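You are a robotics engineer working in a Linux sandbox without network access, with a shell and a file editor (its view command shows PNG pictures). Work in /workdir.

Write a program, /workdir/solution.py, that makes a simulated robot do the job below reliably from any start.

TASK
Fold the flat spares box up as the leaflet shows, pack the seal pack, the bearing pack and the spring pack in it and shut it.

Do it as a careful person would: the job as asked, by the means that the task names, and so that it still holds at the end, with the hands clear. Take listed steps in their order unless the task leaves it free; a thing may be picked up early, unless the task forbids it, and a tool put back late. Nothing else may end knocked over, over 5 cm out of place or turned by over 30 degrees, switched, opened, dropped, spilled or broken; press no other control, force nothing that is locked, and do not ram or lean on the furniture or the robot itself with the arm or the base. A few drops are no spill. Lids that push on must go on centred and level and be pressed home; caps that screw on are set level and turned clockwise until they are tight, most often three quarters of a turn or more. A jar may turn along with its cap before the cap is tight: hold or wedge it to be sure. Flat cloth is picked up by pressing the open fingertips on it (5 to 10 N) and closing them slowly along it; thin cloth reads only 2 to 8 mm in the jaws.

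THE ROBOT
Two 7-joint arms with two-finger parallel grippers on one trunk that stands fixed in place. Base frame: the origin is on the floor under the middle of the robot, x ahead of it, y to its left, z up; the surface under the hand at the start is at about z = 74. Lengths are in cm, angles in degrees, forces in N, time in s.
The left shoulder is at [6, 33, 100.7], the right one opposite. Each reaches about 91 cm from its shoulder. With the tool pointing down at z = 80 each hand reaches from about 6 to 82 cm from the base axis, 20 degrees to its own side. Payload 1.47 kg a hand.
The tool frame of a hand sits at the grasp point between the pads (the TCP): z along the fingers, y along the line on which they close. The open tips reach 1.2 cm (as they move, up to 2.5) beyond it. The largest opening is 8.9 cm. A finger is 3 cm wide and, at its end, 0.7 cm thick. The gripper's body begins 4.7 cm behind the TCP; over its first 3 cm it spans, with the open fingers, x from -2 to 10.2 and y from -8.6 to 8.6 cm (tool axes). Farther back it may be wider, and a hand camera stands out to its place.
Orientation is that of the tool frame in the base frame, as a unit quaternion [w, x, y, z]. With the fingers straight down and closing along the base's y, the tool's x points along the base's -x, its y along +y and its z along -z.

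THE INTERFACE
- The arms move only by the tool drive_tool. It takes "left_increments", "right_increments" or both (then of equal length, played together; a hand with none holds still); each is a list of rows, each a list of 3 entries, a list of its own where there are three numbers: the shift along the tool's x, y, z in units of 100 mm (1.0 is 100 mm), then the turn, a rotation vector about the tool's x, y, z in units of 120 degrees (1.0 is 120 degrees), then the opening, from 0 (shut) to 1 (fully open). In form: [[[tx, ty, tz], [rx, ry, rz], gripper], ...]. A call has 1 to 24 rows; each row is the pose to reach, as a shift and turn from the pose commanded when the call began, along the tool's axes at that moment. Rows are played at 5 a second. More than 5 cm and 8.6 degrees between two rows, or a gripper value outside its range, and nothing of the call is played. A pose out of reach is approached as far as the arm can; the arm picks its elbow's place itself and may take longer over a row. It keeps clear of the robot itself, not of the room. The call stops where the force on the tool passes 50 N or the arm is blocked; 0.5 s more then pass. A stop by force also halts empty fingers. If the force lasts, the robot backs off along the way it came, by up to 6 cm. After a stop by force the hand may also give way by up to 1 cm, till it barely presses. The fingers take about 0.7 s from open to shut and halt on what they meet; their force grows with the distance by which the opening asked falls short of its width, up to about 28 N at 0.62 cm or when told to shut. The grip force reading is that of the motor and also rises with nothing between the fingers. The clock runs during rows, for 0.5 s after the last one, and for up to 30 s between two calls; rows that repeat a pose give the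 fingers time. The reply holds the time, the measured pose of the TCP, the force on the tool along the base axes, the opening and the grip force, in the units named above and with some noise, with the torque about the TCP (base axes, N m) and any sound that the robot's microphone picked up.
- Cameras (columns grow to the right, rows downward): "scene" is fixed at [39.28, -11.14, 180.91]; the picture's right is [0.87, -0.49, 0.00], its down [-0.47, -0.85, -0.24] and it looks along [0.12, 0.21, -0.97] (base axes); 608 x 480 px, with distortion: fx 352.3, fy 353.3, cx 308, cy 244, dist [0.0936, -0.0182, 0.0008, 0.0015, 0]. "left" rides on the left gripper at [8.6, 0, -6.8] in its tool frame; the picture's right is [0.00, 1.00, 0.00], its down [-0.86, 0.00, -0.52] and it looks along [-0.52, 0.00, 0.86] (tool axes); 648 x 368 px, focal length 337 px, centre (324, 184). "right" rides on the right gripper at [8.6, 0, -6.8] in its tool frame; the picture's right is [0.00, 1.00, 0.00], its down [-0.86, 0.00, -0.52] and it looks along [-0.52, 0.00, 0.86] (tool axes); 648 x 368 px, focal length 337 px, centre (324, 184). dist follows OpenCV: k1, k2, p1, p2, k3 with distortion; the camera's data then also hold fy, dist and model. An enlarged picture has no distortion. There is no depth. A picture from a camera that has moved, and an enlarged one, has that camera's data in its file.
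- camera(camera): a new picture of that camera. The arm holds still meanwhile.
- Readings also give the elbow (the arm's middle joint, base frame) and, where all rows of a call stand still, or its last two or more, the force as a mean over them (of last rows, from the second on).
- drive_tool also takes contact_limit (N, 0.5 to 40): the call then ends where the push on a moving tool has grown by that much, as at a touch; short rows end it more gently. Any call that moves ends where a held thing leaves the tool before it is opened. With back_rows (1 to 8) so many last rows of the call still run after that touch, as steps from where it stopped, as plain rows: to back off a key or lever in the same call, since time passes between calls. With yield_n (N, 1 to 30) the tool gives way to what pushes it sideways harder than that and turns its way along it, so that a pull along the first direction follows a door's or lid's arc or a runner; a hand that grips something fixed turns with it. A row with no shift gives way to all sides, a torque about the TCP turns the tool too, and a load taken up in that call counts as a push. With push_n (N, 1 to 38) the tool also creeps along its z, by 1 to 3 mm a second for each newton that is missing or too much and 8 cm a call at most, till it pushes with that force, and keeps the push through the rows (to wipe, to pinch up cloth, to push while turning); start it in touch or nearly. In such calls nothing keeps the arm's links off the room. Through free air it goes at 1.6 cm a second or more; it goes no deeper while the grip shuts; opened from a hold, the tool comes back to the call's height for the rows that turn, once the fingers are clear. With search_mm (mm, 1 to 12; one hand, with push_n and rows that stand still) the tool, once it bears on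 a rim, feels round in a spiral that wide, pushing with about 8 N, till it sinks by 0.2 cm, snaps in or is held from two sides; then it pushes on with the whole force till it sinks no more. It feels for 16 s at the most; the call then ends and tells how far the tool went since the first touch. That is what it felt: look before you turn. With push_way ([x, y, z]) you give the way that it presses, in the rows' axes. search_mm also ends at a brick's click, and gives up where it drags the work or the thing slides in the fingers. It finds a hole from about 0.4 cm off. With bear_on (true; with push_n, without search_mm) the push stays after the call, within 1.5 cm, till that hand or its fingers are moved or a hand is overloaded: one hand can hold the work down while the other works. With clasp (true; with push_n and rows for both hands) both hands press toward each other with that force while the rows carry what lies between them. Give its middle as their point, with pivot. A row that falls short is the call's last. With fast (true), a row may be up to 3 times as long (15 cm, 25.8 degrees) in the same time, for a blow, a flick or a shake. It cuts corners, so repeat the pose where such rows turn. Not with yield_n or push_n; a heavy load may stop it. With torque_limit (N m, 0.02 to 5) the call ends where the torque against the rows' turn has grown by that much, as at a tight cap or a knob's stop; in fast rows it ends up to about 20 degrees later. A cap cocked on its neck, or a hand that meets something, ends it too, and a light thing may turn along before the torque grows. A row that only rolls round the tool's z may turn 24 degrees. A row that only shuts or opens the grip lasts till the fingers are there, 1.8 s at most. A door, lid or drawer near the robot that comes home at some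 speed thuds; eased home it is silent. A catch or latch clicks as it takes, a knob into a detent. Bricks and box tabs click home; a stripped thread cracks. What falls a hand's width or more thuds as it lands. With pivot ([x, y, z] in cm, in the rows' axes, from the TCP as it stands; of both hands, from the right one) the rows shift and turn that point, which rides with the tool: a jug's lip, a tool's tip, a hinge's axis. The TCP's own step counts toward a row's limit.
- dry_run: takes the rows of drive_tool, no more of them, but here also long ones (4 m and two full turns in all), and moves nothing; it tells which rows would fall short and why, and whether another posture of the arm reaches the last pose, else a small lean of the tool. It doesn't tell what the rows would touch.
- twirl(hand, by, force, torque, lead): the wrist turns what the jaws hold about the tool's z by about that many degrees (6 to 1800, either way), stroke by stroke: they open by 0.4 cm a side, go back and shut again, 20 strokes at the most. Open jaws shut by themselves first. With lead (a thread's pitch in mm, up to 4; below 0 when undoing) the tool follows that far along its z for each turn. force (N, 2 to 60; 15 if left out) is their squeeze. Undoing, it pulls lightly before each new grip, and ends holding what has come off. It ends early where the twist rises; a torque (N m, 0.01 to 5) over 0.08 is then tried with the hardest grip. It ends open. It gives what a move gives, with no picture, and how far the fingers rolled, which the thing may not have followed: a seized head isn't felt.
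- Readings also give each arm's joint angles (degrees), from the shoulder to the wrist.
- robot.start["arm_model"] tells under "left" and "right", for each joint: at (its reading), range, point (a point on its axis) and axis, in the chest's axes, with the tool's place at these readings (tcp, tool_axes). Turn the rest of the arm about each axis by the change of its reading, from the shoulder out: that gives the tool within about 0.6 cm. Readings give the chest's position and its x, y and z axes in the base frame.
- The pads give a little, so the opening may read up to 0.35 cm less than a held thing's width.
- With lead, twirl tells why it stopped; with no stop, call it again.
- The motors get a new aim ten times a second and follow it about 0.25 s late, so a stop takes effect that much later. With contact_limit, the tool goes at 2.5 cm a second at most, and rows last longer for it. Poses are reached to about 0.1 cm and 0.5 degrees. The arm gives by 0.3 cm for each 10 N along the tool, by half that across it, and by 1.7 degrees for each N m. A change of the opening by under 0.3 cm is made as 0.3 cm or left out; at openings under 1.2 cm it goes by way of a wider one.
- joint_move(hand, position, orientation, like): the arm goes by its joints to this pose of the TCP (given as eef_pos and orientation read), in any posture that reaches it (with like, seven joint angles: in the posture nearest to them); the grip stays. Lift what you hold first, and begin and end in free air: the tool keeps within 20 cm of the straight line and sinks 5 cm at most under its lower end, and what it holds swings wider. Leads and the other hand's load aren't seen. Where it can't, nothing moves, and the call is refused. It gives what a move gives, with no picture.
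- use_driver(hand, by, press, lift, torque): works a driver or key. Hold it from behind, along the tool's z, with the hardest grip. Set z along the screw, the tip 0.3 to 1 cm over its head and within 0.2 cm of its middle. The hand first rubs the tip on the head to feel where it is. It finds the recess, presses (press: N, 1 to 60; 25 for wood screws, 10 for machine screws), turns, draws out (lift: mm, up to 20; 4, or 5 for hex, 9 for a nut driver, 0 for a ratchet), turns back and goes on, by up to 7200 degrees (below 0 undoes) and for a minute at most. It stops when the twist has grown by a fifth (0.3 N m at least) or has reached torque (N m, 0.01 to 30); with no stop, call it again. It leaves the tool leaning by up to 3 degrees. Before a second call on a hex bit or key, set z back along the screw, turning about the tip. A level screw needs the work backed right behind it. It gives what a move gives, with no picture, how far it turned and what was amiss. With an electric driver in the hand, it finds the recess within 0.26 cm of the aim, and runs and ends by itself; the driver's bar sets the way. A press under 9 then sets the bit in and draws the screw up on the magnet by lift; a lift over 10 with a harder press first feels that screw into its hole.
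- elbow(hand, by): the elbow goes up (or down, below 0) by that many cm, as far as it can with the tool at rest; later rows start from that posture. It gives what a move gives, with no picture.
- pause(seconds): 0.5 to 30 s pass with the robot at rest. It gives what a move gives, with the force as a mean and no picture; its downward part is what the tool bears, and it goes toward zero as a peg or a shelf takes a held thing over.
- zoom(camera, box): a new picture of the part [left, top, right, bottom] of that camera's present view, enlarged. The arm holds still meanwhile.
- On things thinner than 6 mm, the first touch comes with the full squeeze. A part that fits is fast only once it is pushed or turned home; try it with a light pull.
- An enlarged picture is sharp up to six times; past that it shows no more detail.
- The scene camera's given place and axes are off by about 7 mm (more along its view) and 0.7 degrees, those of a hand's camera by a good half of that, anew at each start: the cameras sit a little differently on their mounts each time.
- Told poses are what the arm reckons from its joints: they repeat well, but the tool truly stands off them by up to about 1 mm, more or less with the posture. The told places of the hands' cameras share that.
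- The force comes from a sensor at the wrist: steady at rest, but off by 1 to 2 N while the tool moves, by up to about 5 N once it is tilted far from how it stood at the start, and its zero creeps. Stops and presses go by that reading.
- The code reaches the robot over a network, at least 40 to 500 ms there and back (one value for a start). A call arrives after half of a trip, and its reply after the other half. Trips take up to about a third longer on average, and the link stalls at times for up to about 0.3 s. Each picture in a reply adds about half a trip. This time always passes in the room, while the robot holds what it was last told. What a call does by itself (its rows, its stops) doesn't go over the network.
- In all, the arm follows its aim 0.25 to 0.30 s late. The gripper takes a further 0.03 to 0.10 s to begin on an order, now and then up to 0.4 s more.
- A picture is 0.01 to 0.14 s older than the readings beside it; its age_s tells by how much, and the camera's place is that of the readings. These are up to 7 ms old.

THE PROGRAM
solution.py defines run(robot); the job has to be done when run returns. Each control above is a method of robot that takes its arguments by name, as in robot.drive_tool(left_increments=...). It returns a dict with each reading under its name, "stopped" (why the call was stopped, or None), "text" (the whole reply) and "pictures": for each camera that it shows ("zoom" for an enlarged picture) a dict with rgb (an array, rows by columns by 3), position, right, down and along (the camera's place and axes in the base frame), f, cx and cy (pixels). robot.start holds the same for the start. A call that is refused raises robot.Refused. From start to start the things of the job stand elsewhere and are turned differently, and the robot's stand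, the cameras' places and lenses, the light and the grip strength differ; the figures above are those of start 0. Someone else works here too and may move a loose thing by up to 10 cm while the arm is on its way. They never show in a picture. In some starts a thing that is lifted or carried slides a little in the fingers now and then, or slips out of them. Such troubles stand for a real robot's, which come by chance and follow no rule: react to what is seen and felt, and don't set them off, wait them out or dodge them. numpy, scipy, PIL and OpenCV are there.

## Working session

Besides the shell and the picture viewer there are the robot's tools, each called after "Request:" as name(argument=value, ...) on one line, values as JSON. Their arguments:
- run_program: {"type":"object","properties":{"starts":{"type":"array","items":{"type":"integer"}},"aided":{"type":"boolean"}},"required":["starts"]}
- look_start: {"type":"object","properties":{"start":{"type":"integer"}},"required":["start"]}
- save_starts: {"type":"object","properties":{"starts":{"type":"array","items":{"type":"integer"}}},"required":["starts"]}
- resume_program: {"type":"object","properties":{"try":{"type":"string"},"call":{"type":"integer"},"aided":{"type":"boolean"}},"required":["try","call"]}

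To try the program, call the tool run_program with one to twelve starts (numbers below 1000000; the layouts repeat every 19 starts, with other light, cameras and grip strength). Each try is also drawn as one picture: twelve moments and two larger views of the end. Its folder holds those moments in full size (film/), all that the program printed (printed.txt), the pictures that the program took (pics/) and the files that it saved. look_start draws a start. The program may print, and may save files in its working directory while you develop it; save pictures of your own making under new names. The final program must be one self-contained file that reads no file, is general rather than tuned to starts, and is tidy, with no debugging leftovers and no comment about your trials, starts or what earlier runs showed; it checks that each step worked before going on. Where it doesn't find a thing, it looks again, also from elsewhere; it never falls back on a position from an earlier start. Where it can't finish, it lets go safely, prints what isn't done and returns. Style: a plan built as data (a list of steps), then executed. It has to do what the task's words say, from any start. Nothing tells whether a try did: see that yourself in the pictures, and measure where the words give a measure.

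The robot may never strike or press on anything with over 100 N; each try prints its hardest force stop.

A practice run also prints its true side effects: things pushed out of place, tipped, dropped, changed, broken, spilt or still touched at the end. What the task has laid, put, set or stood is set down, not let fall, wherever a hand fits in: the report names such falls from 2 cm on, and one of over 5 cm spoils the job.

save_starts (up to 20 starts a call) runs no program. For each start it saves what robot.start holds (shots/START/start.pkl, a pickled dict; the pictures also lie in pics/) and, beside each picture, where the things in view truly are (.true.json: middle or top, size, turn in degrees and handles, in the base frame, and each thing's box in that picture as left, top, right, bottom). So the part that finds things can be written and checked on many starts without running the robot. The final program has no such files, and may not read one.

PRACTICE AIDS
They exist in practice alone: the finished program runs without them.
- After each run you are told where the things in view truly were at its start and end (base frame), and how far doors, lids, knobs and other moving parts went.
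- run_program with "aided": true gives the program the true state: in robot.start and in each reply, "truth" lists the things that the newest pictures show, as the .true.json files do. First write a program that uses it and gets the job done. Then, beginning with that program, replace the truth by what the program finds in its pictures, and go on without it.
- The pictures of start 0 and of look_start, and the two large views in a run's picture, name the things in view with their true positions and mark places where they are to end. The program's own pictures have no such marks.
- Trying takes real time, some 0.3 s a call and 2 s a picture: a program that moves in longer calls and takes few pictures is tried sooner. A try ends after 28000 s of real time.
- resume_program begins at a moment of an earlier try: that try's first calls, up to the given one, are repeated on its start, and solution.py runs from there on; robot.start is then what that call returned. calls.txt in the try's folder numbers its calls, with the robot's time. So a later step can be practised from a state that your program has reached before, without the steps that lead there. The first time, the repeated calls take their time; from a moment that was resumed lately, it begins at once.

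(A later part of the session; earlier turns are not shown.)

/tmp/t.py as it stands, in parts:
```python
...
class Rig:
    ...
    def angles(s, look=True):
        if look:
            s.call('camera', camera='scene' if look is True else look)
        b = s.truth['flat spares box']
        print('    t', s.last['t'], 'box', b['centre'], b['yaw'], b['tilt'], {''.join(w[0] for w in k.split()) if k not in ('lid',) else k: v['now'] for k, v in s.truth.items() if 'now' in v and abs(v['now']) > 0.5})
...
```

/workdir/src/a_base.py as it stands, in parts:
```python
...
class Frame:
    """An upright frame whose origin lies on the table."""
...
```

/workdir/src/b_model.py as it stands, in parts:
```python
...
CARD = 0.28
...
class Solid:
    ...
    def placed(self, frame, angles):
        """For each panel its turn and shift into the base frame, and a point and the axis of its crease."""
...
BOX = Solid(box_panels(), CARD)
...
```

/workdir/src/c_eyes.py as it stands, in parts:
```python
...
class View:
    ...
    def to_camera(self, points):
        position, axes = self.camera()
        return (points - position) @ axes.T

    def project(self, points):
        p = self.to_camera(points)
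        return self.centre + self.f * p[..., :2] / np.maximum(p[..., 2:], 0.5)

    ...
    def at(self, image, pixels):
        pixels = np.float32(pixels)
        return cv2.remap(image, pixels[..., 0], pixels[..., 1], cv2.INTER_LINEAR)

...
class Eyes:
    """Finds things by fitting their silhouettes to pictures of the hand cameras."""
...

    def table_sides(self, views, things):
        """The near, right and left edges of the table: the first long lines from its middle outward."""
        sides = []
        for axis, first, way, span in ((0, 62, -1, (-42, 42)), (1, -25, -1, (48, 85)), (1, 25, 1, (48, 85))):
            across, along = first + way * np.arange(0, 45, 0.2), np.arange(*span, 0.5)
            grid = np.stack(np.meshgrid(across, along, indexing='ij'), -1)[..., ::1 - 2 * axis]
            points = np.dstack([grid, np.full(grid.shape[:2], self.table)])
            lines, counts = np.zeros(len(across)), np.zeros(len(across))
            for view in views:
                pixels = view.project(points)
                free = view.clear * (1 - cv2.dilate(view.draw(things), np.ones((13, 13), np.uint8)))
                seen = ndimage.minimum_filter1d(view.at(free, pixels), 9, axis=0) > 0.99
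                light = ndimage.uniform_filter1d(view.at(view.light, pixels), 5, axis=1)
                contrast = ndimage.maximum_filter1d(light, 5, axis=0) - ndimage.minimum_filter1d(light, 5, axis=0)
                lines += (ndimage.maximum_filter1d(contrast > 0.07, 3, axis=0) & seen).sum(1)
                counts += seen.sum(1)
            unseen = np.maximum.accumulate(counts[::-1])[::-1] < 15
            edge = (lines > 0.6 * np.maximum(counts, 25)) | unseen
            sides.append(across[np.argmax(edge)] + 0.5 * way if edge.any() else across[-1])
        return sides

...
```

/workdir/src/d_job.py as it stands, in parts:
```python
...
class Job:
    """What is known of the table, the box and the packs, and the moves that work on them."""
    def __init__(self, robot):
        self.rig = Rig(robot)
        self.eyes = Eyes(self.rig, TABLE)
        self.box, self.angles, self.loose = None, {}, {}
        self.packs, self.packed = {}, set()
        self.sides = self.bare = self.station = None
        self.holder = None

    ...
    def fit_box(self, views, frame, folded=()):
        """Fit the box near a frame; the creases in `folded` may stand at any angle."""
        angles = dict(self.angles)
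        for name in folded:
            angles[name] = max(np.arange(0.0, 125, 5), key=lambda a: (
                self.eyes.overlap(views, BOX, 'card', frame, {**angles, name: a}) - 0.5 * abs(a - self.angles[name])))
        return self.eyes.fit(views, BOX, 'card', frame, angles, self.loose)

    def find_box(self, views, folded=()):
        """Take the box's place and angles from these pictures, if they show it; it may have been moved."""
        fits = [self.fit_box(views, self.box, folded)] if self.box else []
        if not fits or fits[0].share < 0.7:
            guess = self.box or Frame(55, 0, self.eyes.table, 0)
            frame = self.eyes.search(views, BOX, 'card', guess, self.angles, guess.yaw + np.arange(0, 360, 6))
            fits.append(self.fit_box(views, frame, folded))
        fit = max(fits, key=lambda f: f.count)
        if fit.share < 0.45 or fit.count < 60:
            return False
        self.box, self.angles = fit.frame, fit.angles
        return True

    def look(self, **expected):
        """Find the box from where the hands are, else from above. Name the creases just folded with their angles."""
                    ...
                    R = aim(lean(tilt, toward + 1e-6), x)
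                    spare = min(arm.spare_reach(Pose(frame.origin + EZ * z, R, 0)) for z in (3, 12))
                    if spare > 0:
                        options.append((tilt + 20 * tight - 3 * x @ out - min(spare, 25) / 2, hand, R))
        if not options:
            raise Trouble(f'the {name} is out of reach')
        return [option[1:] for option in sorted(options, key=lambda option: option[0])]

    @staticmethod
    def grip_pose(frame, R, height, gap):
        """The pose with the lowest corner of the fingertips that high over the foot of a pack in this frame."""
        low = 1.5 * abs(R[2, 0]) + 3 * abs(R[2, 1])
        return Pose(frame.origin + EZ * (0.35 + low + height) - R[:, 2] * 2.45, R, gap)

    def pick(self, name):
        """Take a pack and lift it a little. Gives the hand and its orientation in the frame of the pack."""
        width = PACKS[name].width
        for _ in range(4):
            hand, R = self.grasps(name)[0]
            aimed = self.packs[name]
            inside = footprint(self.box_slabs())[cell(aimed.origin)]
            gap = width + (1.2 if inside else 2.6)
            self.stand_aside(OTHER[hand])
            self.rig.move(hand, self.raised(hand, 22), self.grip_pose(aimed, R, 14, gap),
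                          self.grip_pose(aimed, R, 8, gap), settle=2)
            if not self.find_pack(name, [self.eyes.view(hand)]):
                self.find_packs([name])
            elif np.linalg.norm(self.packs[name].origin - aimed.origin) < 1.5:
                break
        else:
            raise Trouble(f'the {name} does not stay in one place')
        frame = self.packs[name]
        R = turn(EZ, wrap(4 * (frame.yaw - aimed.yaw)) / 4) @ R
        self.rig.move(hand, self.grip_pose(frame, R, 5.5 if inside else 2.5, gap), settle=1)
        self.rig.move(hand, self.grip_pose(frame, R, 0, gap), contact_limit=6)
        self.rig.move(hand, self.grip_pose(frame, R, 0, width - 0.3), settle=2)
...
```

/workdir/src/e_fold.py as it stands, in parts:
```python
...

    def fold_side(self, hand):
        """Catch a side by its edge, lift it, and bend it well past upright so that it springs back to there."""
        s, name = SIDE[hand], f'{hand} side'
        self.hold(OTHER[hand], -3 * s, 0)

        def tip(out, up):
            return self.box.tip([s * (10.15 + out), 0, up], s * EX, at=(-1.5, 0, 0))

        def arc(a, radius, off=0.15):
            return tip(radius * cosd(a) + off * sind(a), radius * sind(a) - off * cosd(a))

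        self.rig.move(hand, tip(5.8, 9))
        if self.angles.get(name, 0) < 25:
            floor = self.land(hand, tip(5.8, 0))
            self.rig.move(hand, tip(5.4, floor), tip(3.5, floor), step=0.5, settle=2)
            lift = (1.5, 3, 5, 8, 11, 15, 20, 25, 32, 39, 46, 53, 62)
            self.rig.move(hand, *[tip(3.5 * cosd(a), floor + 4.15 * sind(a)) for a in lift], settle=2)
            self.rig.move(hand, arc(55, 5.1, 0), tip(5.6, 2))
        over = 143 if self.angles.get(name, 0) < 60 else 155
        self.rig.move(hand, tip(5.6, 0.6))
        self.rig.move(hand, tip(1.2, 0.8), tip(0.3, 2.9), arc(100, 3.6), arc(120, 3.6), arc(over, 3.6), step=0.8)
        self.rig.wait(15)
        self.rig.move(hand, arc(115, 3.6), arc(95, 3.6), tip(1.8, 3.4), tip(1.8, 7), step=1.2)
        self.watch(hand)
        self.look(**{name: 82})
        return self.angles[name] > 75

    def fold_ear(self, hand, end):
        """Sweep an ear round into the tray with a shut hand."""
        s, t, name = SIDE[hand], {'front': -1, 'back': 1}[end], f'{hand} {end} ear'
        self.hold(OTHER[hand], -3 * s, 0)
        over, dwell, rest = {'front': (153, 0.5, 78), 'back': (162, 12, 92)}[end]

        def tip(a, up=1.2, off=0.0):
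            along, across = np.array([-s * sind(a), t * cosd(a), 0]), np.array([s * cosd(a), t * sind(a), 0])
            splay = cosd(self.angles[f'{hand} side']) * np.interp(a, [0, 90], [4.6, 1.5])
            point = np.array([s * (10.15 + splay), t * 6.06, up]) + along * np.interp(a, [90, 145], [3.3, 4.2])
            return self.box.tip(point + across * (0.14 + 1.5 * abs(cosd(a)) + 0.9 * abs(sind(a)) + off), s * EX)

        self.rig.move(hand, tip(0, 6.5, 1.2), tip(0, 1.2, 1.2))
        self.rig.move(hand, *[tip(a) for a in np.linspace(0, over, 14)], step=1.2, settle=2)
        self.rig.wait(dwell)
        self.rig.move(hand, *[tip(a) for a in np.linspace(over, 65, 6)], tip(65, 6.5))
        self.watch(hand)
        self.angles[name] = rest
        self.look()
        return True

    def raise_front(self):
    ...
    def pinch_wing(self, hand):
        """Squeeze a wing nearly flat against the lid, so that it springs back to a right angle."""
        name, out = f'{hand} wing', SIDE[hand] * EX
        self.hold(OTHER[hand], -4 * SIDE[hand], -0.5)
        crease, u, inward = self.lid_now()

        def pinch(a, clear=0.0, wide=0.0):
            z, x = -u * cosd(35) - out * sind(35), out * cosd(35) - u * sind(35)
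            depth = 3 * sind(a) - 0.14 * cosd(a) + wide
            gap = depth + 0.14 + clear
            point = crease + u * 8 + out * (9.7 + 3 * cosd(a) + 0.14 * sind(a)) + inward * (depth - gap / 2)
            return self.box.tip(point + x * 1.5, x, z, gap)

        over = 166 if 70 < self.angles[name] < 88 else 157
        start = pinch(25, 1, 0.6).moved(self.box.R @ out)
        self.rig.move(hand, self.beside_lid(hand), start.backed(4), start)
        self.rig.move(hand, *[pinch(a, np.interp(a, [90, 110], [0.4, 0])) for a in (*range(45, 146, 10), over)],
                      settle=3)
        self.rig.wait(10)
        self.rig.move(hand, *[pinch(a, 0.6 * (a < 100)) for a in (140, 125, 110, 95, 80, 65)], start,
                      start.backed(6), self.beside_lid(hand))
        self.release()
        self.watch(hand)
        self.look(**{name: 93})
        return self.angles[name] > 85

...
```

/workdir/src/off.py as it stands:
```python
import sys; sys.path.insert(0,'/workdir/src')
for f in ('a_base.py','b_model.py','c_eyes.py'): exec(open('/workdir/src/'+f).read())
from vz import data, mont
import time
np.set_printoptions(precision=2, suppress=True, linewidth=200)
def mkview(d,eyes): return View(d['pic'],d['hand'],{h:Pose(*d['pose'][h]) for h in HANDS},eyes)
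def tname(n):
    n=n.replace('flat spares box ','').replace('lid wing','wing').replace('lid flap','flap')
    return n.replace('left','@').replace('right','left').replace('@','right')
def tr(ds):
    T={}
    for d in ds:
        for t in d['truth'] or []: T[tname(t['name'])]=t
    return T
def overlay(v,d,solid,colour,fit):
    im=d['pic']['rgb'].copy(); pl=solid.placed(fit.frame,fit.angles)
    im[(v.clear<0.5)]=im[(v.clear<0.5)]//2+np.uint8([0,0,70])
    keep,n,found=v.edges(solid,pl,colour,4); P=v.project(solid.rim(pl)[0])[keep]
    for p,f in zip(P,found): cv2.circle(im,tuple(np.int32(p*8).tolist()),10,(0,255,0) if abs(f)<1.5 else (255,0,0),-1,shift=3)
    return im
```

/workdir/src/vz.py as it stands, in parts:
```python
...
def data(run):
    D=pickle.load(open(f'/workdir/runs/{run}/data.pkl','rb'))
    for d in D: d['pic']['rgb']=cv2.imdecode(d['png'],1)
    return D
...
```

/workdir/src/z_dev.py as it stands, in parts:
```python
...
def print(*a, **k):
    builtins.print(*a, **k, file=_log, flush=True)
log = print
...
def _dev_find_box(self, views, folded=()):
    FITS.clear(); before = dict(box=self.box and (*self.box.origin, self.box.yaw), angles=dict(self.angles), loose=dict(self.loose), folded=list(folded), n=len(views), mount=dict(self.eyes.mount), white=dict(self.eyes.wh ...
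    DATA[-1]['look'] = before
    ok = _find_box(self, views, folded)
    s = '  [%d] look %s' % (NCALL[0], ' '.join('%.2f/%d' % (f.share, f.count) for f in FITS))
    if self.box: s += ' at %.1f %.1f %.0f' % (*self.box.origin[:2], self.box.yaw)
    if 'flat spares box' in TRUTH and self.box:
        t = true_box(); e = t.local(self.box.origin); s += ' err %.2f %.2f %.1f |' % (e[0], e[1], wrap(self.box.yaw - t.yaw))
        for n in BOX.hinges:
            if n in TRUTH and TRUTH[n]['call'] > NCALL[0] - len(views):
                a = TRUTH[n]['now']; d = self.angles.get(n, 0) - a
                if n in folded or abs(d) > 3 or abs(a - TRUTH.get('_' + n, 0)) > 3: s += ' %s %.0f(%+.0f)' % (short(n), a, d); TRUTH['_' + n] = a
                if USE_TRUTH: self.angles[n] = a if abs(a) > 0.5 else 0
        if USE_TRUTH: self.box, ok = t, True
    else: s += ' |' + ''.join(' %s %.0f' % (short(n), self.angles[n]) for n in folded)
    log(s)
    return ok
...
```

```bash
cd /workdir/src && python3 - <<'E'
def sub(f,a,b):
    s=open(f).read(); assert s.count(a)==1,(f,a,s.count(a)); open(f,'w').write(s.replace(a,b))
sub('c_eyes.py','''    def table_sides(self, views, things):''','''    @staticmethod
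    def cut_edge(views, frame, angles, name):
        """The angle at which the outer edge of a side or an ear lies on the dashes of cut card, or None."""
        outline = np.array(BOX.panels[name].outline)
        ends = outline[np.abs(outline[:, 0]) > np.abs(outline[:, 0]).max() - 0.01]
        count = int(np.linalg.norm(ends[1] - ends[0]) / 0.07)
        edge = np.c_[np.linspace(*ends, count), np.full(count, CARD / 2)]
        scan = np.arange(40.0 if 'side' in name else -10.0, 126)
        lines = np.array([edge @ R.T + t for R, t, _, _ in
                          (BOX.placed(frame, {**angles, name: a})[name] for a in scan)])
        for view in sorted(views, key=lambda v: np.linalg.norm((v.position - lines[0, 0])[:2])):
            pixels = view.project(lines)
            light = view.at(view.light, pixels)
            dashes = np.abs(light - ndimage.gaussian_filter1d(light, 5, axis=1)).mean(1)
            dashes *= view.at(view.clear, pixels).min(1) > 0.99
            if view.to_camera(lines[0, 0])[2] > 15 and dashes.max() > max(0.055, 3 * np.median(dashes)):
                return float(scan[np.argmax(dashes)])
        return None

    def table_sides(self, views, things):''')
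sub('d_job.py','''- 0.5 * abs(a - self.angles[name])))
        return self.eyes.fit(views, BOX, 'card', frame, angles, self.loose)
''','''- 3 * abs(a - self.angles[name])))
        upright = [name for name in self.loose if 'ear' in name or 'side' in name and angles[name] > 55]
        fit = self.eyes.fit(views, BOX, 'card', frame, angles, {n: s for n, s in self.loose.items() if n not in upright})
        for name in upright:
            angle = self.eyes.cut_edge(views, fit.frame, fit.angles, name)
            if angle is not None:
                fit.angles[name] = angle
        return fit
''')
sub('d_job.py',"fits[0].share < 0.7:","fits[0].share < 0.55:")
sub('d_job.py',"        self.packs, self.packed = {}, set()\n","        self.packs, self.bent = {}, {}\n")
sub('e_fold.py','''    def fold_side(self, hand):''','''    def overbend(self, name, rest, first, most):
        """How far to bend a crease so that it springs back to `rest`: farther than last time if that fell short."""
        short = rest - self.angles.get(name, 0)
        again = name in self.bent and 0 < short < 30
        self.bent[name] = min(self.bent[name] + 1.8 * short, most) if again else first
        return self.bent[name]

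    def fold_side(self, hand):''')
sub('e_fold.py',"        over = 143 if self.angles.get(name, 0) < 60 else 155\n","        over = self.overbend(name, 83, 143, 160)\n")
sub('e_fold.py',"""        over, dwell, rest = {'front': (153, 0.5, 78), 'back': (162, 12, 92)}[end]
""","""        first, dwell, rest, least = {'front': (153, 0.5, 82, 72), 'back': (162, 12, 96, 89)}[end]
        over = self.overbend(name, rest, first, 172)
""")
sub('e_fold.py',"""        self.angles[name] = rest
        self.look()
        return True
""","""        self.look(**{name: rest})
        return self.angles[name] > least
""")
sub('e_fold.py',"        over = 166 if 70 < self.angles[name] < 88 else 157\n","        over = self.overbend(name, 93, 159, 168)\n")
sub('z_dev.py',"s += ' at %.1f %.1f %.0f'","s += ' at %.1f %.1f %.0f'")
E
cat > sm <<'E'
#!/usr/bin/env python3
"""compact summary of logs"""
import sys,glob,re,os
n=sys.argv[1] if len(sys.argv)>1 else sorted(os.listdir('/workdir/runs'))[-1][:3]
for d in sorted(glob.glob(f'/workdir/runs/{n}*')):
    if not os.path.exists(d+'/log.txt'): print(d,'no log'); continue
    L=open(d+'/log.txt').read().splitlines(); out=[]; E=[]; step=''; cal=False; nd=0
    for l in L:
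        m=re.match(r'\[(\d+)\] t=(\d+) (.*)',l)
        if m:
            step=m[3]; cal|='side up' in step
            out.append('\n' if False else f"<{m[1]} {''.join(w[0] for w in step.split() if w not in('the','and'))}>"); continue
        m=re.match(r'\s*\[(\d+)\] look (.*?) at (\S+) (\S+) (\S+)(?: err (\S+) (\S+) (\S+))? \|(.*)',l)
        if m:
            sh=max(float(x.split('/')[0]) for x in m[2].split()); e=[float(m[i]) for i in (6,7,8)] if m[6] else [0,0,0]
            bad=cal and (sh<0.7 or max(abs(e[0]),abs(e[1]))>0.3 or abs(e[2])>0.8) or sh<0.5
            if cal: E.append(e)
            if 'turn' in step or 'find' in step: out.append(f'({float(m[3]):.0f},{float(m[4]):.0f},{m[5]})')
            if bad: out.append(f'[{m[1]} sh{m[2]} e{e}]')
            if m[9].strip(): out.append(m[9].strip().replace('(+0)','').replace('(-0)','')+';')
            continue
        if 'held thing left' in l and 'wing' in step: continue
        out.append('\n   !'+l.strip()[:150]+'\n')
    import numpy as np
    print('==',os.path.basename(d),'bias',np.round(np.median(E,0),2) if E else '',' '.join(out).replace('\n \n','\n').replace(' \n   !',' !').replace('\n ',' '))
E
chmod +x sm; ./sm 052 | cut -c1-1500
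cat > /tmp/a.py <<'E'
from off import *
exec(open('d_job.py').read())
D=data('052_start13'); eyes=Eyes(None,74.0); J=Job.__new__(Job); J.eyes=eyes
for i,d in enumerate(D):
    if 'look' in d and 60<d['call']<180:
        L=d['look']; eyes.mount=L['mount']; eyes.white=L['white']
        V=[mkview(x,eyes) for x in D[i-1:i+1]]; T=tr(D[i-1:i+1])
        J.angles=L['angles']; J.loose=dict(L['loose']); J.loose.update({n:6 for n in J.angles if 'ear' in n and J.angles[n]>0}); t=time.time()
        F=J.fit_box(V,Frame(*L['box']),L['folded']+[n for n in J.angles if 'ear' in n and J.angles[n] in (78,92)])
        print(d['call'],'%.1fs %.2f'%(time.time()-t,F.share),{n:(round(F.angles[n]),T[n]['now']) for n in J.loose if n in T})
E
./py /tmp/a.py | tail -7 | cut -c1-260
```

```text
== 052_start13 bias [ 0.11 -0.12 -0.05] <0 fbp> (60,-1,61) <8 spa> <26 tfbltr> (57,-9,61) (57,-9,89) (53,-9,90) <50 ccofb> <63 frsu> rs 82(+2); <84 flsu> ls 82(+38); <106 flfei> ls 79(+4) lfe 81(-3); <113 flbei> lbe 95(-3); <120 frfei> rs 79(+6) rfe 81(-3); <134 frbei> rbe 95(-3); <141 ffwu> fw 46(-2); <170 riwolit> ![191] heard: click, click wt 81 iw 98 ls 89(+1) lfe 90 rs 89(+1) rfe 90; <197 fbwlu> fw 90; lid 18(+1); <216 fwu> lw 46 rw 46(-1); <225 fwi> [232 sh0.01/3 0.13/29 e[19.2, 1.1, 0.0]] bw 40(+4) lid 14(+4) lw 56(+37) rw 172(-79); !fold the wings in: it did not work [239 sh0.02/9 0.30/87 e[12.37, 11.29, 30.7]] lw 56(+37) rw 103(-10); !fold the wings in: it did not work   ![240] STOP left hand out of reach, approached as far as the arm can: row 3 (row 3: the arm is stretched; short by 2.5 cm and 6.0 degrees)   !fold the wings in: left hand out of reach, approached as far as the arm can: row 3 (row 3: the arm is stretched; short by 2.5 cm and 6.0 degrees)   ![241] STOP left hand out of reach, approached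 as far as the arm can: row 2 (row 2: the arm is stretched; short by 3.8 cm and 5.0 degrees)   !fold the wings in: left hand out of reach, approached as far as the arm can: row 2 (row 2: the arm is stretched; short by 3.8 cm and 5.0 degrees)   !Not done: fold the wings in; fold the flap in; pack the seal pack; pack the bearing pack; pack the spring pack; shut the lid

120 0.2s 0.78 {'right side': (82, 81.5), 'left side': (79, 78.4), 'left back ear': (96, 95.4), 'left front ear': (83, 80.7)}
127 0.1s 0.95 {'right side': (82, 81.5), 'left side': (78, 78.4), 'left back ear': (95, 95.3), 'left front ear': (81, 80.6)}
134 0.2s 0.98 {'right side': (79, 78.6), 'left side': (78, 78.4), 'left back ear': (95, 95.3), 'right front ear': (83, 81.3), 'left front ear': (81, 80.6)}
141 0.2s 0.98 {'right side': (78, 77.8), 'left side': (78, 78.4), 'left back ear': (95, 95.3), 'right front ear': (84, 81.3), 'right back ear': (97, 95.1), 'left front ear': (81, 80.6)}
148 0.2s 0.97 {'right side': (78, 77.8), 'left side': (78, 78.4), 'left back ear': (95, 95.3), 'right front ear': (83, 81.2), 'right back ear': (97, 95.1), 'left front ear': (81, 80.6)}
170 0.2s 0.91 {'right side': (77, 77.1), 'left side': (78, 77.3), 'wall top': (3, 1.4), 'inner wall': (2, 1.4), 'front wall': (43, 45.8), 'left back ear': (95, 95.3), 'right front ear': (83, 81.3), 'right back ear': (96, 95.1), 'left front ear': (81, 80.7)}
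177 0.2s 0.88 {'right side': (77, 77.1), 'left side': (77, 77.3), 'wall top': (3, 1.4), 'inner wall': (3, 1.4), 'front wall': (44, 45.4), 'left back ear': (95, 95.2), 'right front ear': (84, 81.2), 'right back ear': (95, 95.0), 'left front ear': (81, 80.6)}
```

```bash
cd /workdir/src && ./mk; nproc
```

```text
2
```

Request:
run_program(starts=[0,4,5,14,16,18], aided=true)

```text
start 0: the program ran to its end; ended at 35 s after 19 calls; force stops 0; side effects: none; picture: runs/054_start0/film.png
truly, at the start (base frame, cm): flat spares box middle [56.6, 10.1, 74.1], turned -113.0 degrees; seal pack middle [52.6, 38.3, 74.9], turned -52.0 degrees; flat spares box inside top [56.8, 10.0, 74.3], turned -113.0 degrees; bearing pack middle [48.0, -8.1, 74.9], turned -16.0 degrees; spring pack middle [56.1, -22.4, 74.9], turned -174.0 degrees; flat spares box left front ear middle [53.4, 25.2, 74.1], turned to -0.0 degrees (shut 90.0, open 0.0); flat spares box inner wall middle [43.5, 15.8, 74.1], turned to -0.0 degrees (shut 90.0, open 0.0); flat spares box wall top middle [46.0, 14.7, 74.1], turned to -0.0 degrees (shut 90.0, open 0.0); flat spares box front wall middle [48.5, 13.6, 74.1], turned to -0.0 degrees (shut 90.0, open 0.0); flat spares box left side middle [61.6, 21.7, 74.1], turned to 0.0 degrees (shut 90.0, open 0.0); flat spares box right side middle [51.6, -1.4, 74.1], turned to 0.0 degrees (shut 90.0, open 0.0); flat spares box right front ear middle [43.4, 2.2, 74.1], turned to -0.0 degrees (shut 90.0, open 0.0); flat spares box right back ear middle [59.7, -4.9, 74.1], turned to 0.0 degrees (shut 90.0, open 0.0); flat spares box left back ear middle [69.7, 18.2, 74.1], turned to 0.0 degrees (shut 90.0, open 0.0); flat spares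 box right lid wing middle [68.1, -7.3, 74.1], turned to 0.0 degrees (shut 90.0, open 0.0); flat spares box back wall middle [64.7, 6.6, 74.1], turned to -0.0 degrees (shut 90.0, open 0.0)
truly, at the end (base frame, cm): flat spares box middle [56.6, 10.1, 74.1], turned -113.0 degrees; seal pack middle [52.6, 38.3, 74.9], turned -52.0 degrees; flat spares box inside top [56.8, 10.0, 74.3], turned -113.0 degrees; bearing pack middle [48.0, -8.1, 74.9], turned -16.0 degrees; spring pack middle [56.1, -22.4, 74.9], turned -174.0 degrees; flat spares box left front ear middle [53.4, 25.2, 74.1], turned to -0.0 degrees (shut 90.0, open 0.0); flat spares box right back ear middle [59.7, -4.9, 74.1], turned to 0.0 degrees (shut 90.0, open 0.0); flat spares box right lid wing middle [68.1, -7.3, 74.1], turned to 0.0 degrees (shut 90.0, open 0.0); flat spares box left side middle [61.6, 21.7, 74.1], turned to 0.0 degrees (shut 90.0, open 0.0); flat spares box right side middle [51.6, -1.4, 74.1], turned to 0.0 degrees (shut 90.0, open 0.0); flat spares box left back ear middle [69.7, 18.2, 74.1], turned to 0.0 degrees (shut 90.0, open 0.0); flat spares box front wall middle [48.5, 13.6, 74.1], turned to -0.0 degrees (shut 90.0, open 0.0); flat spares box wall top middle [46.0, 14.7, 74.1], turned to -0.0 degrees (shut 90.0, open 0.0); flat spares box inner wall middle [43.5, 15.8, 74.1], turned to -0.0 degrees (shut 90.0, open 0.0); spares box leaflet middle [84.4, 44.8, 87.3], turned -75.0 degrees; flat spares box right front ear middle [43.4, 2.2, 74.1], turned to -0.0 degrees (shut 90.0, open 0.0)
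truly, parts that move: flat spares box left front ear turns from 90 (shut) to 0 (open) degrees: -0 at the start, -0 to -0 on the way, -0 at the end; flat spares box inner wall turns from 90 (shut) to 0 (open) degrees: -0 at the start, -0 to -0 on the way, -0 at the end; flat spares box wall top turns from 90 (shut) to 0 (open) degrees: -0 at the start, -0 to -0 on the way, -0 at the end; flat spares box front wall turns from 90 (shut) to 0 (open) degrees: -0 at the start, -0 to -0 on the way, -0 at the end; flat spares box left side turns from 90 (shut) to 0 (open) degrees: 0 at the start, 0 to 0 on the way, 0 at the end; flat spares box right side turns from 90 (shut) to 0 (open) degrees: 0 at the start, 0 to 0 on the way, 0 at the end; flat spares box right front ear turns from 90 (shut) to 0 (open) degrees: -0 at the start, -0 to -0 on the way, -0 at the end; flat spares box right back ear turns from 90 (shut) to 0 (open) degrees: 0 at the start, 0 to 0 on the way, 0 at the end

start 4: the program ran to its end; ended at 585 s after 295 calls; force stops 0; side effects: none; picture: runs/054_start4/film.png
truly, at the start (base frame, cm): flat spares box middle [53.5, -15.4, 74.1], turned -92.0 degrees; seal pack middle [47.8, 11.5, 74.9], turned -27.0 degrees; flat spares box inside top [53.7, -15.4, 74.3], turned -92.0 degrees; bearing pack middle [60.9, -40.7, 74.9], turned 86.0 degrees; spring pack middle [77.0, -44.8, 74.9], turned 82.0 degrees; flat spares box left side middle [53.9, -2.8, 74.1], turned to 0.0 degrees (shut 90.0, open 0.0); flat spares box left back ear middle [62.7, -3.1, 74.1], turned to 0.0 degrees (shut 90.0, open 0.0); flat spares box left front ear middle [44.9, -2.6, 74.1], turned to -0.0 degrees (shut 90.0, open 0.0); flat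 spares box right front ear middle [44.2, -27.7, 74.1], turned to -0.0 degrees (shut 90.0, open 0.0); flat spares box right side middle [53.2, -28.0, 74.1], turned to 0.0 degrees (shut 90.0, open 0.0); flat spares box left lid wing middle [71.3, -4.4, 74.1], turned to 0.0 degrees (shut 90.0, open 0.0); flat spares box right back ear middle [61.9, -28.2, 74.1], turned to 0.0 degrees (shut 90.0, open 0.0); flat spares box back wall middle [62.4, -15.7, 74.1], turned to -0.0 degrees (shut 90.0, open 0.0); flat spares box front wall middle [44.7, -15.1, 74.1], turned to -0.0 degrees (shut 90.0, open 0.0); flat spares box wall top middle [42.0, -15.1, 74.1], turned to -0.0 degrees (shut 90.0, open 0.0); flat spares box inner wall middle [39.3, -15.0, 74.1], turned to -0.0 degrees (shut 90.0, open 0.0)
truly, at the end (base frame, cm): flat spares box middle [52.2, -9.4, 74.2], turned 77.0 degrees; seal pack middle [47.5, 19.9, 74.9], turned -27.0 degrees; flat spares box inside top [52.0, -9.4, 74.3], turned 77.0 degrees; bearing pack middle [60.9, -40.7, 74.9], turned 86.0 degrees; spring pack middle [70.9, -44.7, 74.9], turned 81.0 degrees; flat spares box left back ear middle [44.8, -15.9, 77.0], turned to 96.3 degrees (shut 90.0, open 0.0); flat spares box left side middle [49.8, -19.8, 76.5], turned to 78.1 degrees (shut 90.0, open 0.0); flat spares box right back ear middle [48.3, -0.3, 77.1], turned to 95.2 degrees (shut 90.0, open 0.0); flat spares box left front ear middle [56.2, -18.3, 77.1], turned to 93.8 degrees (shut 90.0, open 0.0); flat spares box back wall middle [43.6, -7.4, 74.2], turned to 0.1 degrees (shut 90.0, open 0.0); flat spares box right side middle [54.6, 1.0, 76.5], turned to 77.2 degrees (shut 90.0, open 0.0); flat spares box right front ear middle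 [60.3, -3.2, 77.1], turned to 81.0 degrees (shut 90.0, open 0.0); flat spares box front wall middle [60.8, -11.4, 74.2], turned to 0.4 degrees (shut 90.0, open 0.0); flat spares box lid middle [35.5, -5.6, 74.1], turned to -0.4 degrees (shut 90.0, open 0.0); flat spares box left lid wing middle [32.7, -16.7, 74.1], turned to 0.0 degrees (shut 90.0, open 0.0); flat spares box wall top middle [63.5, -12.0, 74.2], turned to -0.2 degrees (shut 90.0, open 0.0)
truly, parts that move: flat spares box left side turns from 90 (shut) to 0 (open) degrees: 0 at the start, 0 to 138.2 on the way, 78.1 at the end; flat spares box left back ear turns from 90 (shut) to 0 (open) degrees: 0 at the start, -7.6 to 161.5 on the way, 96.3 at the end; flat spares box left front ear turns from 90 (shut) to 0 (open) degrees: -0 at the start, -7.6 to 171.5 on the way, 93.8 at the end; flat spares box right front ear turns from 90 (shut) to 0 (open) degrees: -0 at the start, -4 to 149.9 on the way, 81 at the end; flat spares box right side turns from 90 (shut) to 0 (open) degrees: 0 at the start, 0 to 136.4 on the way, 77.2 at the end; flat spares box left lid wing turns from 90 (shut) to 0 (open) degrees: 0 at the start, 0 to 0 on the way, 0 at the end; flat spares box right back ear turns from 90 (shut) to 0 (open) degrees: 0 at the start, -4 to 161.3 on the way, 95.2 at the end; flat spares box back wall turns from 90 (shut) to 0 (open) degrees: -0 at the start, -0 to 0.2 on the way, 0.1 at the end

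start 5: the program ran to its end; ended at 370 s after 176 calls; force stops 0; side effects: none; picture: runs/054_start5/film.png
truly, at the start (base frame, cm): flat spares box middle [57.4, -5.0, 74.1], turned 124.0 degrees; seal pack middle [46.1, 15.2, 74.9], turned -5.0 degrees; flat spares box inside top [57.3, -5.1, 74.3], turned 124.0 degrees; bearing pack middle [60.8, -35.2, 74.9], turned -108.0 degrees; spring pack middle [73.5, -37.0, 74.9], turned 8.0 degrees; flat spares box right side middle [50.3, 5.4, 74.1], turned to 0.0 degrees (shut 90.0, open 0.0); flat spares box left lid wing middle [49.6, -24.3, 74.1], turned to 0.0 degrees (shut 90.0, open 0.0); flat spares box right back ear middle [43.1, 0.4, 74.1], turned to 0.0 degrees (shut 90.0, open 0.0); flat spares box right front ear middle [57.8, 10.5, 74.1], turned to -0.0 degrees (shut 90.0, open 0.0); flat spares box left back ear middle [57.3, -20.3, 74.1], turned to 0.0 degrees (shut 90.0, open 0.0); flat spares box lid middle [43.3, -14.7, 74.1], turned to -0.0 degrees (shut 90.0, open 0.0); flat spares box right lid wing middle [36.6, -5.4, 74.1], turned to 0.0 degrees (shut 90.0, open 0.0); flat spares box lid flap middle [36.9, -19.1, 74.1], turned to 0.0 degrees (shut 90.0, open 0.0); flat spares box back wall middle [50.2, -10.0, 74.1], turned to -0.0 degrees (shut 90.0, open 0.0); flat spares box left side middle [64.6, -15.3, 74.1], turned to 0.0 degrees (shut 90.0, open 0.0); flat spares box front wall middle [64.7, 0.0, 74.1], turned to -0.0 degrees (shut 90.0, open 0.0)
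truly, at the end (base frame, cm): flat spares box middle [52.4, -9.7, 74.2], turned 101.0 degrees; seal pack middle [46.1, 15.2, 74.9], turned -5.0 degrees; flat spares box inside top [52.3, -9.7, 74.3], turned 101.0 degrees; bearing pack middle [60.8, -35.2, 74.9], turned -108.0 degrees; spring pack middle [73.5, -37.0, 74.9], turned 8.0 degrees; flat spares box right back ear middle [45.3, -2.8, 77.1], turned to 96.5 degrees (shut 90.0, open 0.0); flat spares box left back ear middle [48.2, -18.6, 77.0], turned to 95.9 degrees (shut 90.0, open 0.0); flat spares box right side middle [50.5, 0.8, 76.5], turned to 77.5 degrees (shut 90.0, open 0.0); flat spares box left side middle [54.4, -20.1, 76.5], turned to 78.4 degrees (shut 90.0, open 0.0); flat spares box right front ear middle [56.8, -0.9, 77.1], turned to 93.4 degrees (shut 90.0, open 0.0); flat spares box left front ear middle [60.2, -16.1, 77.1], turned to 83.5 degrees (shut 90.0, open 0.0); flat spares box right lid wing middle [33.2, -1.6, 74.2], turned to 0.0 degrees (shut 90.0, open 0.0); flat spares box left lid wing middle [37.4, -24.1, 74.2], turned to 0.0 degrees (shut 90.0, open 0.0); flat spares box back wall middle [43.8, -11.3, 74.2], turned to 0.0 degrees (shut 90.0, open 0.0); flat spares box lid middle [35.6, -12.8, 74.2], turned to -0.1 degrees (shut 90.0, open 0.0); flat spares box front wall middle [61.1, -8.0, 74.2], turned to 0.0 degrees (shut 90.0, open 0.0)
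truly, parts that move: flat spares box right side turns from 90 (shut) to 0 (open) degrees: 0 at the start, 0 to 138 on the way, 77.5 at the end; flat spares box left lid wing turns from 90 (shut) to 0 (open) degrees: 0 at the start, 0 to 0 on the way, 0 at the end; flat spares box right back ear turns from 90 (shut) to 0 (open) degrees: 0 at the start, -7.2 to 161.9 on the way, 96.5 at the end; flat spares box right front ear turns from 90 (shut) to 0 (open) degrees: -0 at the start, -7.2 to 169.3 on the way, 93.4 at the end; flat spares box left back ear turns from 90 (shut) to 0 (open) degrees: 0 at the start, -7.7 to 161.5 on the way, 95.9 at the end; flat spares box lid turns from 90 (shut) to 0 (open) degrees: -0 at the start, -0.1 to -0 on the way, -0.1 at the end; flat spares box right lid wing turns from 90 (shut) to 0 (open) degrees: 0 at the start, 0 to 0 on the way, 0 at the end; flat spares box lid flap turns from 90 (shut) to 0 (open) degrees: 0 at the start, 0 to 0 on the way, 0 at the end

start 14: the program ran to its end; ended at 415 s after 217 calls; force stops 0; side effects: sb box is still touched; picture: runs/054_start14/film.png
truly, at the start (base frame, cm): flat spares box middle [63.3, 0.6, 74.1], turned -13.0 degrees; seal pack middle [64.6, 35.1, 74.9], turned 55.0 degrees; flat spares box inside top [63.3, 0.7, 74.3], turned -13.0 degrees; bearing pack middle [55.0, -24.2, 74.9], turned 179.0 degrees; spring pack middle [55.6, -35.5, 74.9], turned 21.0 degrees; flat spares box left lid wing middle [56.1, 20.1, 74.1], turned to 0.0 degrees (shut 90.0, open 0.0); flat spares box left back ear middle [53.1, 12.0, 74.1], turned to 0.0 degrees (shut 90.0, open 0.0); flat spares box left side middle [51.0, 3.4, 74.1], turned to 0.0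 degrees (shut 90.0, open 0.0); flat spares box lid middle [67.2, 17.2, 74.1], turned to -0.0 degrees (shut 90.0, open 0.0); flat spares box back wall middle [65.3, 9.2, 74.1], turned to -0.0 degrees (shut 90.0, open 0.0); flat spares box lid flap middle [69.0, 24.9, 74.1], turned to 0.0 degrees (shut 90.0, open 0.0); flat spares box left front ear middle [49.0, -5.3, 74.1], turned to -0.0 degrees (shut 90.0, open 0.0); flat spares box inner wall middle [60.0, -13.3, 74.1], turned to -0.0 degrees (shut 90.0, open 0.0); flat spares box wall top middle [60.6, -10.7, 74.1], turned to -0.0 degrees (shut 90.0, open 0.0); flat spares box front wall middle [61.3, -8.0, 74.1], turned to -0.0 degrees (shut 90.0, open 0.0); flat spares box right lid wing middle [78.4, 14.9, 74.1], turned to 0.0 degrees (shut 90.0, open 0.0)
truly, at the end (base frame, cm): flat spares box middle [56.3, -9.8, 74.2], turned 90.0 degrees; seal pack middle [64.6, 35.1, 74.9], turned 55.0 degrees; flat spares box inside top [56.1, -9.8, 74.3], turned 90.0 degrees; bearing pack middle [64.9, -36.4, 74.9], turned 178.0 degrees; spring pack middle [56.2, -38.9, 74.9], turned 21.0 degrees; flat spares box back wall middle [47.4, -9.8, 74.1], turned to -0.0 degrees (shut 90.0, open 0.0); flat spares box left back ear middle [50.4, -17.8, 77.0], turned to 94.1 degrees (shut 90.0, open 0.0); flat spares box right back ear middle [50.5, -1.8, 77.1], turned to 96.6 degrees (shut 90.0, open 0.0); flat spares box left side middle [56.2, -20.5, 76.5], turned to 78.9 degrees (shut 90.0, open 0.0); flat spares box right side middle [56.3, 0.8, 76.5], turned to 78.0 degrees (shut 90.0, open 0.0); flat spares box right front ear middle [62.7, -2.0, 77.1], turned to 83.8 degrees (shut 90.0, open 0.0); flat spares box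 left front ear middle [62.8, -17.6, 77.1], turned to 80.0 degrees (shut 90.0, open 0.0); flat spares box front wall middle [65.1, -9.9, 74.2], turned to 0.0 degrees (shut 90.0, open 0.0); flat spares box lid middle [39.1, -9.8, 74.1], turned to -0.7 degrees (shut 90.0, open 0.0); flat spares box wall top middle [67.8, -9.9, 74.2], turned to 0.0 degrees (shut 90.0, open 0.0); flat spares box left lid wing middle [38.8, -21.3, 74.1], turned to 0.1 degrees (shut 90.0, open 0.0)
truly, parts that move: flat spares box left lid wing turns from 90 (shut) to 0 (open) degrees: 0 at the start, 0 to 0.1 on the way, 0.1 at the end; flat spares box left back ear turns from 90 (shut) to 0 (open) degrees: 0 at the start, -7.1 to 158.9 on the way, 94.1 at the end; flat spares box left side turns from 90 (shut) to 0 (open) degrees: 0 at the start, 0 to 137.9 on the way, 78.9 at the end; flat spares box lid turns from 90 (shut) to 0 (open) degrees: -0 at the start, -0.7 to -0 on the way, -0.7 at the end; flat spares box back wall turns from 90 (shut) to 0 (open) degrees: -0 at the start, -0 to -0 on the way, -0 at the end; flat spares box lid flap turns from 90 (shut) to 0 (open) degrees: 0 at the start, 0 to 0 on the way, 0 at the end; flat spares box left front ear turns from 90 (shut) to 0 (open) degrees: -0 at the start, -7.1 to 147 on the way, 80 at the end; flat spares box inner wall turns from 90 (shut) to 0 (open) degrees: -0 at the start, -0 to -0 on the way, 0 at the end

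start 16: the program ran to its end; ended at 528 s after 276 calls; force stops 0; side effects: none; picture: runs/054_start16/film.png
truly, at the start (base frame, cm): flat spares box middle [51.6, 16.2, 74.1], turned 82.0 degrees; seal pack middle [42.5, 41.0, 74.9], turned -66.0 degrees; flat spares box inside top [51.5, 16.2, 74.3], turned 82.0 degrees; bearing pack middle [46.4, -3.4, 74.9], turned 140.0 degrees; spring pack middle [44.4, -21.2, 74.9], turned -146.0 degrees; flat spares box left side middle [50.0, 3.7, 74.1], turned to 0.0 degrees (shut 90.0, open 0.0); flat spares box left back ear middle [41.3, 4.9, 74.1], turned to 0.0 degrees (shut 90.0, open 0.0); flat spares box left front ear middle [58.9, 2.6, 74.1], turned to -0.0 degrees (shut 90.0, open 0.0); flat spares box left lid wing middle [32.9, 7.1, 74.1], turned to 0.0 degrees (shut 90.0, open 0.0); flat spares box right lid wing middle [35.9, 29.9, 74.1], turned to 0.0 degrees (shut 90.0, open 0.0); flat spares box right back ear middle [44.6, 29.8, 74.1], turned to 0.0 degrees (shut 90.0, open 0.0); flat spares box lid middle [34.7, 18.5, 74.1], turned to -0.0 degrees (shut 90.0, open 0.0); flat spares box back wall middle [42.9, 17.4, 74.1], turned to -0.0 degrees (shut 90.0, open 0.0); flat spares box lid flap middle [26.9, 19.5, 74.1], turned to -0.0 degrees (shut 90.0, open 0.0); flat spares box front wall middle [60.4, 15.0, 74.1], turned to -0.0 degrees (shut 90.0, open 0.0); flat spares box right side middle [53.3, 28.6, 74.1], turned to 0.0 degrees (shut 90.0, open 0.0)
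truly, at the end (base frame, cm): flat spares box middle [54.6, -9.1, 74.2], turned 93.0 degrees; seal pack middle [42.5, 41.0, 74.9], turned -66.0 degrees; flat spares box inside top [54.4, -9.2, 74.3], turned 93.0 degrees; bearing pack middle [69.8, -24.9, 74.9], turned 141.0 degrees; spring pack middle [44.6, -35.2, 74.9], turned -146.0 degrees; flat spares box right back ear middle [48.3, -1.5, 77.0], turned to 93.2 degrees (shut 90.0, open 0.0); flat spares box left back ear middle [49.1, -17.3, 77.0], turned to 94.0 degrees (shut 90.0, open 0.0); flat spares box right side middle [54.1, 1.4, 76.5], turned to 80.3 degrees (shut 90.0, open 0.0); flat spares box left side middle [55.1, -19.7, 76.5], turned to 80.3 degrees (shut 90.0, open 0.0); flat spares box left front ear middle [61.5, -16.6, 77.0], turned to 80.6 degrees (shut 90.0, open 0.0); flat spares box right front ear middle [61.2, -1.1, 77.0], turned to 73.2 degrees (shut 90.0, open 0.0); flat spares box left lid wing middle [37.7, -21.4, 74.2], turned to 0.0 degrees (shut 90.0, open 0.0); flat spares box right lid wing middle [36.7, 1.5, 74.2], turned to 0.0 degrees (shut 90.0, open 0.0); flat spares box back wall middle [45.8, -9.5, 74.2], turned to -0.0 degrees (shut 90.0, open 0.0); flat spares box inner wall middle [66.2, -8.6, 78.8], turned to 5.0 degrees (shut 90.0, open 0.0); flat spares box front wall middle [63.3, -8.8, 75.0], turned to 20.3 degrees (shut 90.0, open 0.0)
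truly, parts that move: flat spares box left side turns from 90 (shut) to 0 (open) degrees: 0 at the start, 0 to 137.4 on the way, 80.3 at the end; flat spares box left back ear turns from 90 (shut) to 0 (open) degrees: 0 at the start, -6 to 158.9 on the way, 94 at the end; flat spares box left front ear turns from 90 (shut) to 0 (open) degrees: -0 at the start, -6 to 148.3 on the way, 80.6 at the end; flat spares box left lid wing turns from 90 (shut) to 0 (open) degrees: 0 at the start, 0 to 0 on the way, 0 at the end; flat spares box right lid wing turns from 90 (shut) to 0 (open) degrees: 0 at the start, 0 to 0 on the way, 0 at the end; flat spares box right back ear turns from 90 (shut) to 0 (open) degrees: 0 at the start, -0.2 to 156.5 on the way, 93.2 at the end; flat spares box lid turns from 90 (shut) to 0 (open) degrees: -0 at the start, -0.1 to 0.2 on the way, -0 at the end; flat spares box back wall turns from 90 (shut) to 0 (open) degrees: -0 at the start, -0.6 to 0.1 on the way, -0 at the end

start 18: the program ran to its end; ended at 639 s after 288 calls; force stops 0; side effects: none; picture: runs/054_start18/film.png
truly, at the start (base frame, cm): flat spares box middle [53.0, -3.6, 74.1], turned -157.0 degrees; seal pack middle [45.5, 19.9, 74.9], turned 44.0 degrees; flat spares box inside top [53.1, -3.8, 74.3], turned -157.0 degrees; bearing pack middle [58.3, -41.7, 74.9], turned 163.0 degrees; spring pack middle [81.3, -31.8, 74.9], turned 82.0 degrees; flat spares box inner wall middle [47.4, 9.4, 74.1], turned to -0.0 degrees (shut 90.0, open 0.0); flat spares box wall top middle [48.4, 7.0, 74.1], turned to -0.0 degrees (shut 90.0, open 0.0); flat spares box front wall middle [49.5, 4.5, 74.1], turned to -0.0 degrees (shut 90.0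, open 0.0); flat spares box right front ear middle [37.9, -0.4, 74.1], turned to -0.0 degrees (shut 90.0, open 0.0); flat spares box right lid wing middle [49.4, -24.2, 74.1], turned to 0.0 degrees (shut 90.0, open 0.0); flat spares box left front ear middle [61.0, 9.6, 74.1], turned to -0.0 degrees (shut 90.0, open 0.0); flat spares box right side middle [41.5, -8.6, 74.1], turned to 0.0 degrees (shut 90.0, open 0.0); flat spares box right back ear middle [45.0, -16.7, 74.1], turned to 0.0 degrees (shut 90.0, open 0.0); flat spares box lid flap middle [63.0, -26.6, 74.1], turned to 0.0 degrees (shut 90.0, open 0.0); flat spares box left side middle [64.6, 1.4, 74.1], turned to 0.0 degrees (shut 90.0, open 0.0); flat spares box lid middle [59.8, -19.4, 74.1], turned to -0.0 degrees (shut 90.0, open 0.0)
truly, at the end (base frame, cm): flat spares box middle [54.3, -9.0, 74.2], turned 93.0 degrees; seal pack middle [45.5, 19.9, 74.9], turned 44.0 degrees; flat spares box inside top [54.1, -9.0, 74.3], turned 93.0 degrees; bearing pack middle [58.3, -41.7, 74.9], turned 163.0 degrees; spring pack middle [72.1, -33.2, 74.9], turned 81.0 degrees; flat spares box left back ear middle [48.8, -17.5, 77.2], turned to 95.0 degrees (shut 90.0, open 0.0); flat spares box right back ear middle [48.2, -1.4, 76.9], turned to 97.0 degrees (shut 90.0, open 0.0); flat spares box right side middle [53.8, 1.5, 76.5], turned to 82.0 degrees (shut 90.0, open 0.0); flat spares box left side middle [54.8, -19.8, 76.5], turned to 74.1 degrees (shut 90.0, open 0.0); flat spares box right front ear middle [60.5, -1.1, 76.9], turned to 78.7 degrees (shut 90.0, open 0.0); flat spares box left front ear middle [61.2, -16.7, 77.2], turned to 80.8 degrees (shut 90.0, open 0.0); flat spares box left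 lid wing middle [37.4, -21.3, 74.2], turned to 0.0 degrees (shut 90.0, open 0.0); flat spares box right lid wing middle [36.3, 1.7, 74.2], turned to 0.0 degrees (shut 90.0, open 0.0); flat spares box back wall middle [45.4, -9.4, 74.2], turned to 0.0 degrees (shut 90.0, open 0.0); flat spares box inner wall middle [65.4, -8.5, 79.5], turned to 5.4 degrees (shut 90.0, open 0.0); flat spares box wall top middle [64.9, -8.5, 76.8], turned to 47.0 degrees (shut 90.0, open 0.0)
truly, parts that move: flat spares box inner wall turns from 90 (shut) to 0 (open) degrees: -0 at the start, -0 to 19.7 on the way, 5.4 at the end; flat spares box wall top turns from 90 (shut) to 0 (open) degrees: -0 at the start, -0 to 111.8 on the way, 47 at the end; flat spares box front wall turns from 90 (shut) to 0 (open) degrees: -0 at the start, -0 to 94.9 on the way, 29.2 at the end; flat spares box right front ear turns from 90 (shut) to 0 (open) degrees: -0 at the start, -4.9 to 149.1 on the way, 78.7 at the end; flat spares box right lid wing turns from 90 (shut) to 0 (open) degrees: 0 at the start, 0 to 0 on the way, 0 at the end; flat spares box left front ear turns from 90 (shut) to 0 (open) degrees: -0 at the start, -6.9 to 150.6 on the way, 80.8 at the end; flat spares box right side turns from 90 (shut) to 0 (open) degrees: 0 at the start, 0 to 136.9 on the way, 82 at the end; flat spares box right back ear turns from 90 (shut) to 0 (open) degrees: 0 at the start, -4.9 to 163.2 on the way, 97 at the end
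```

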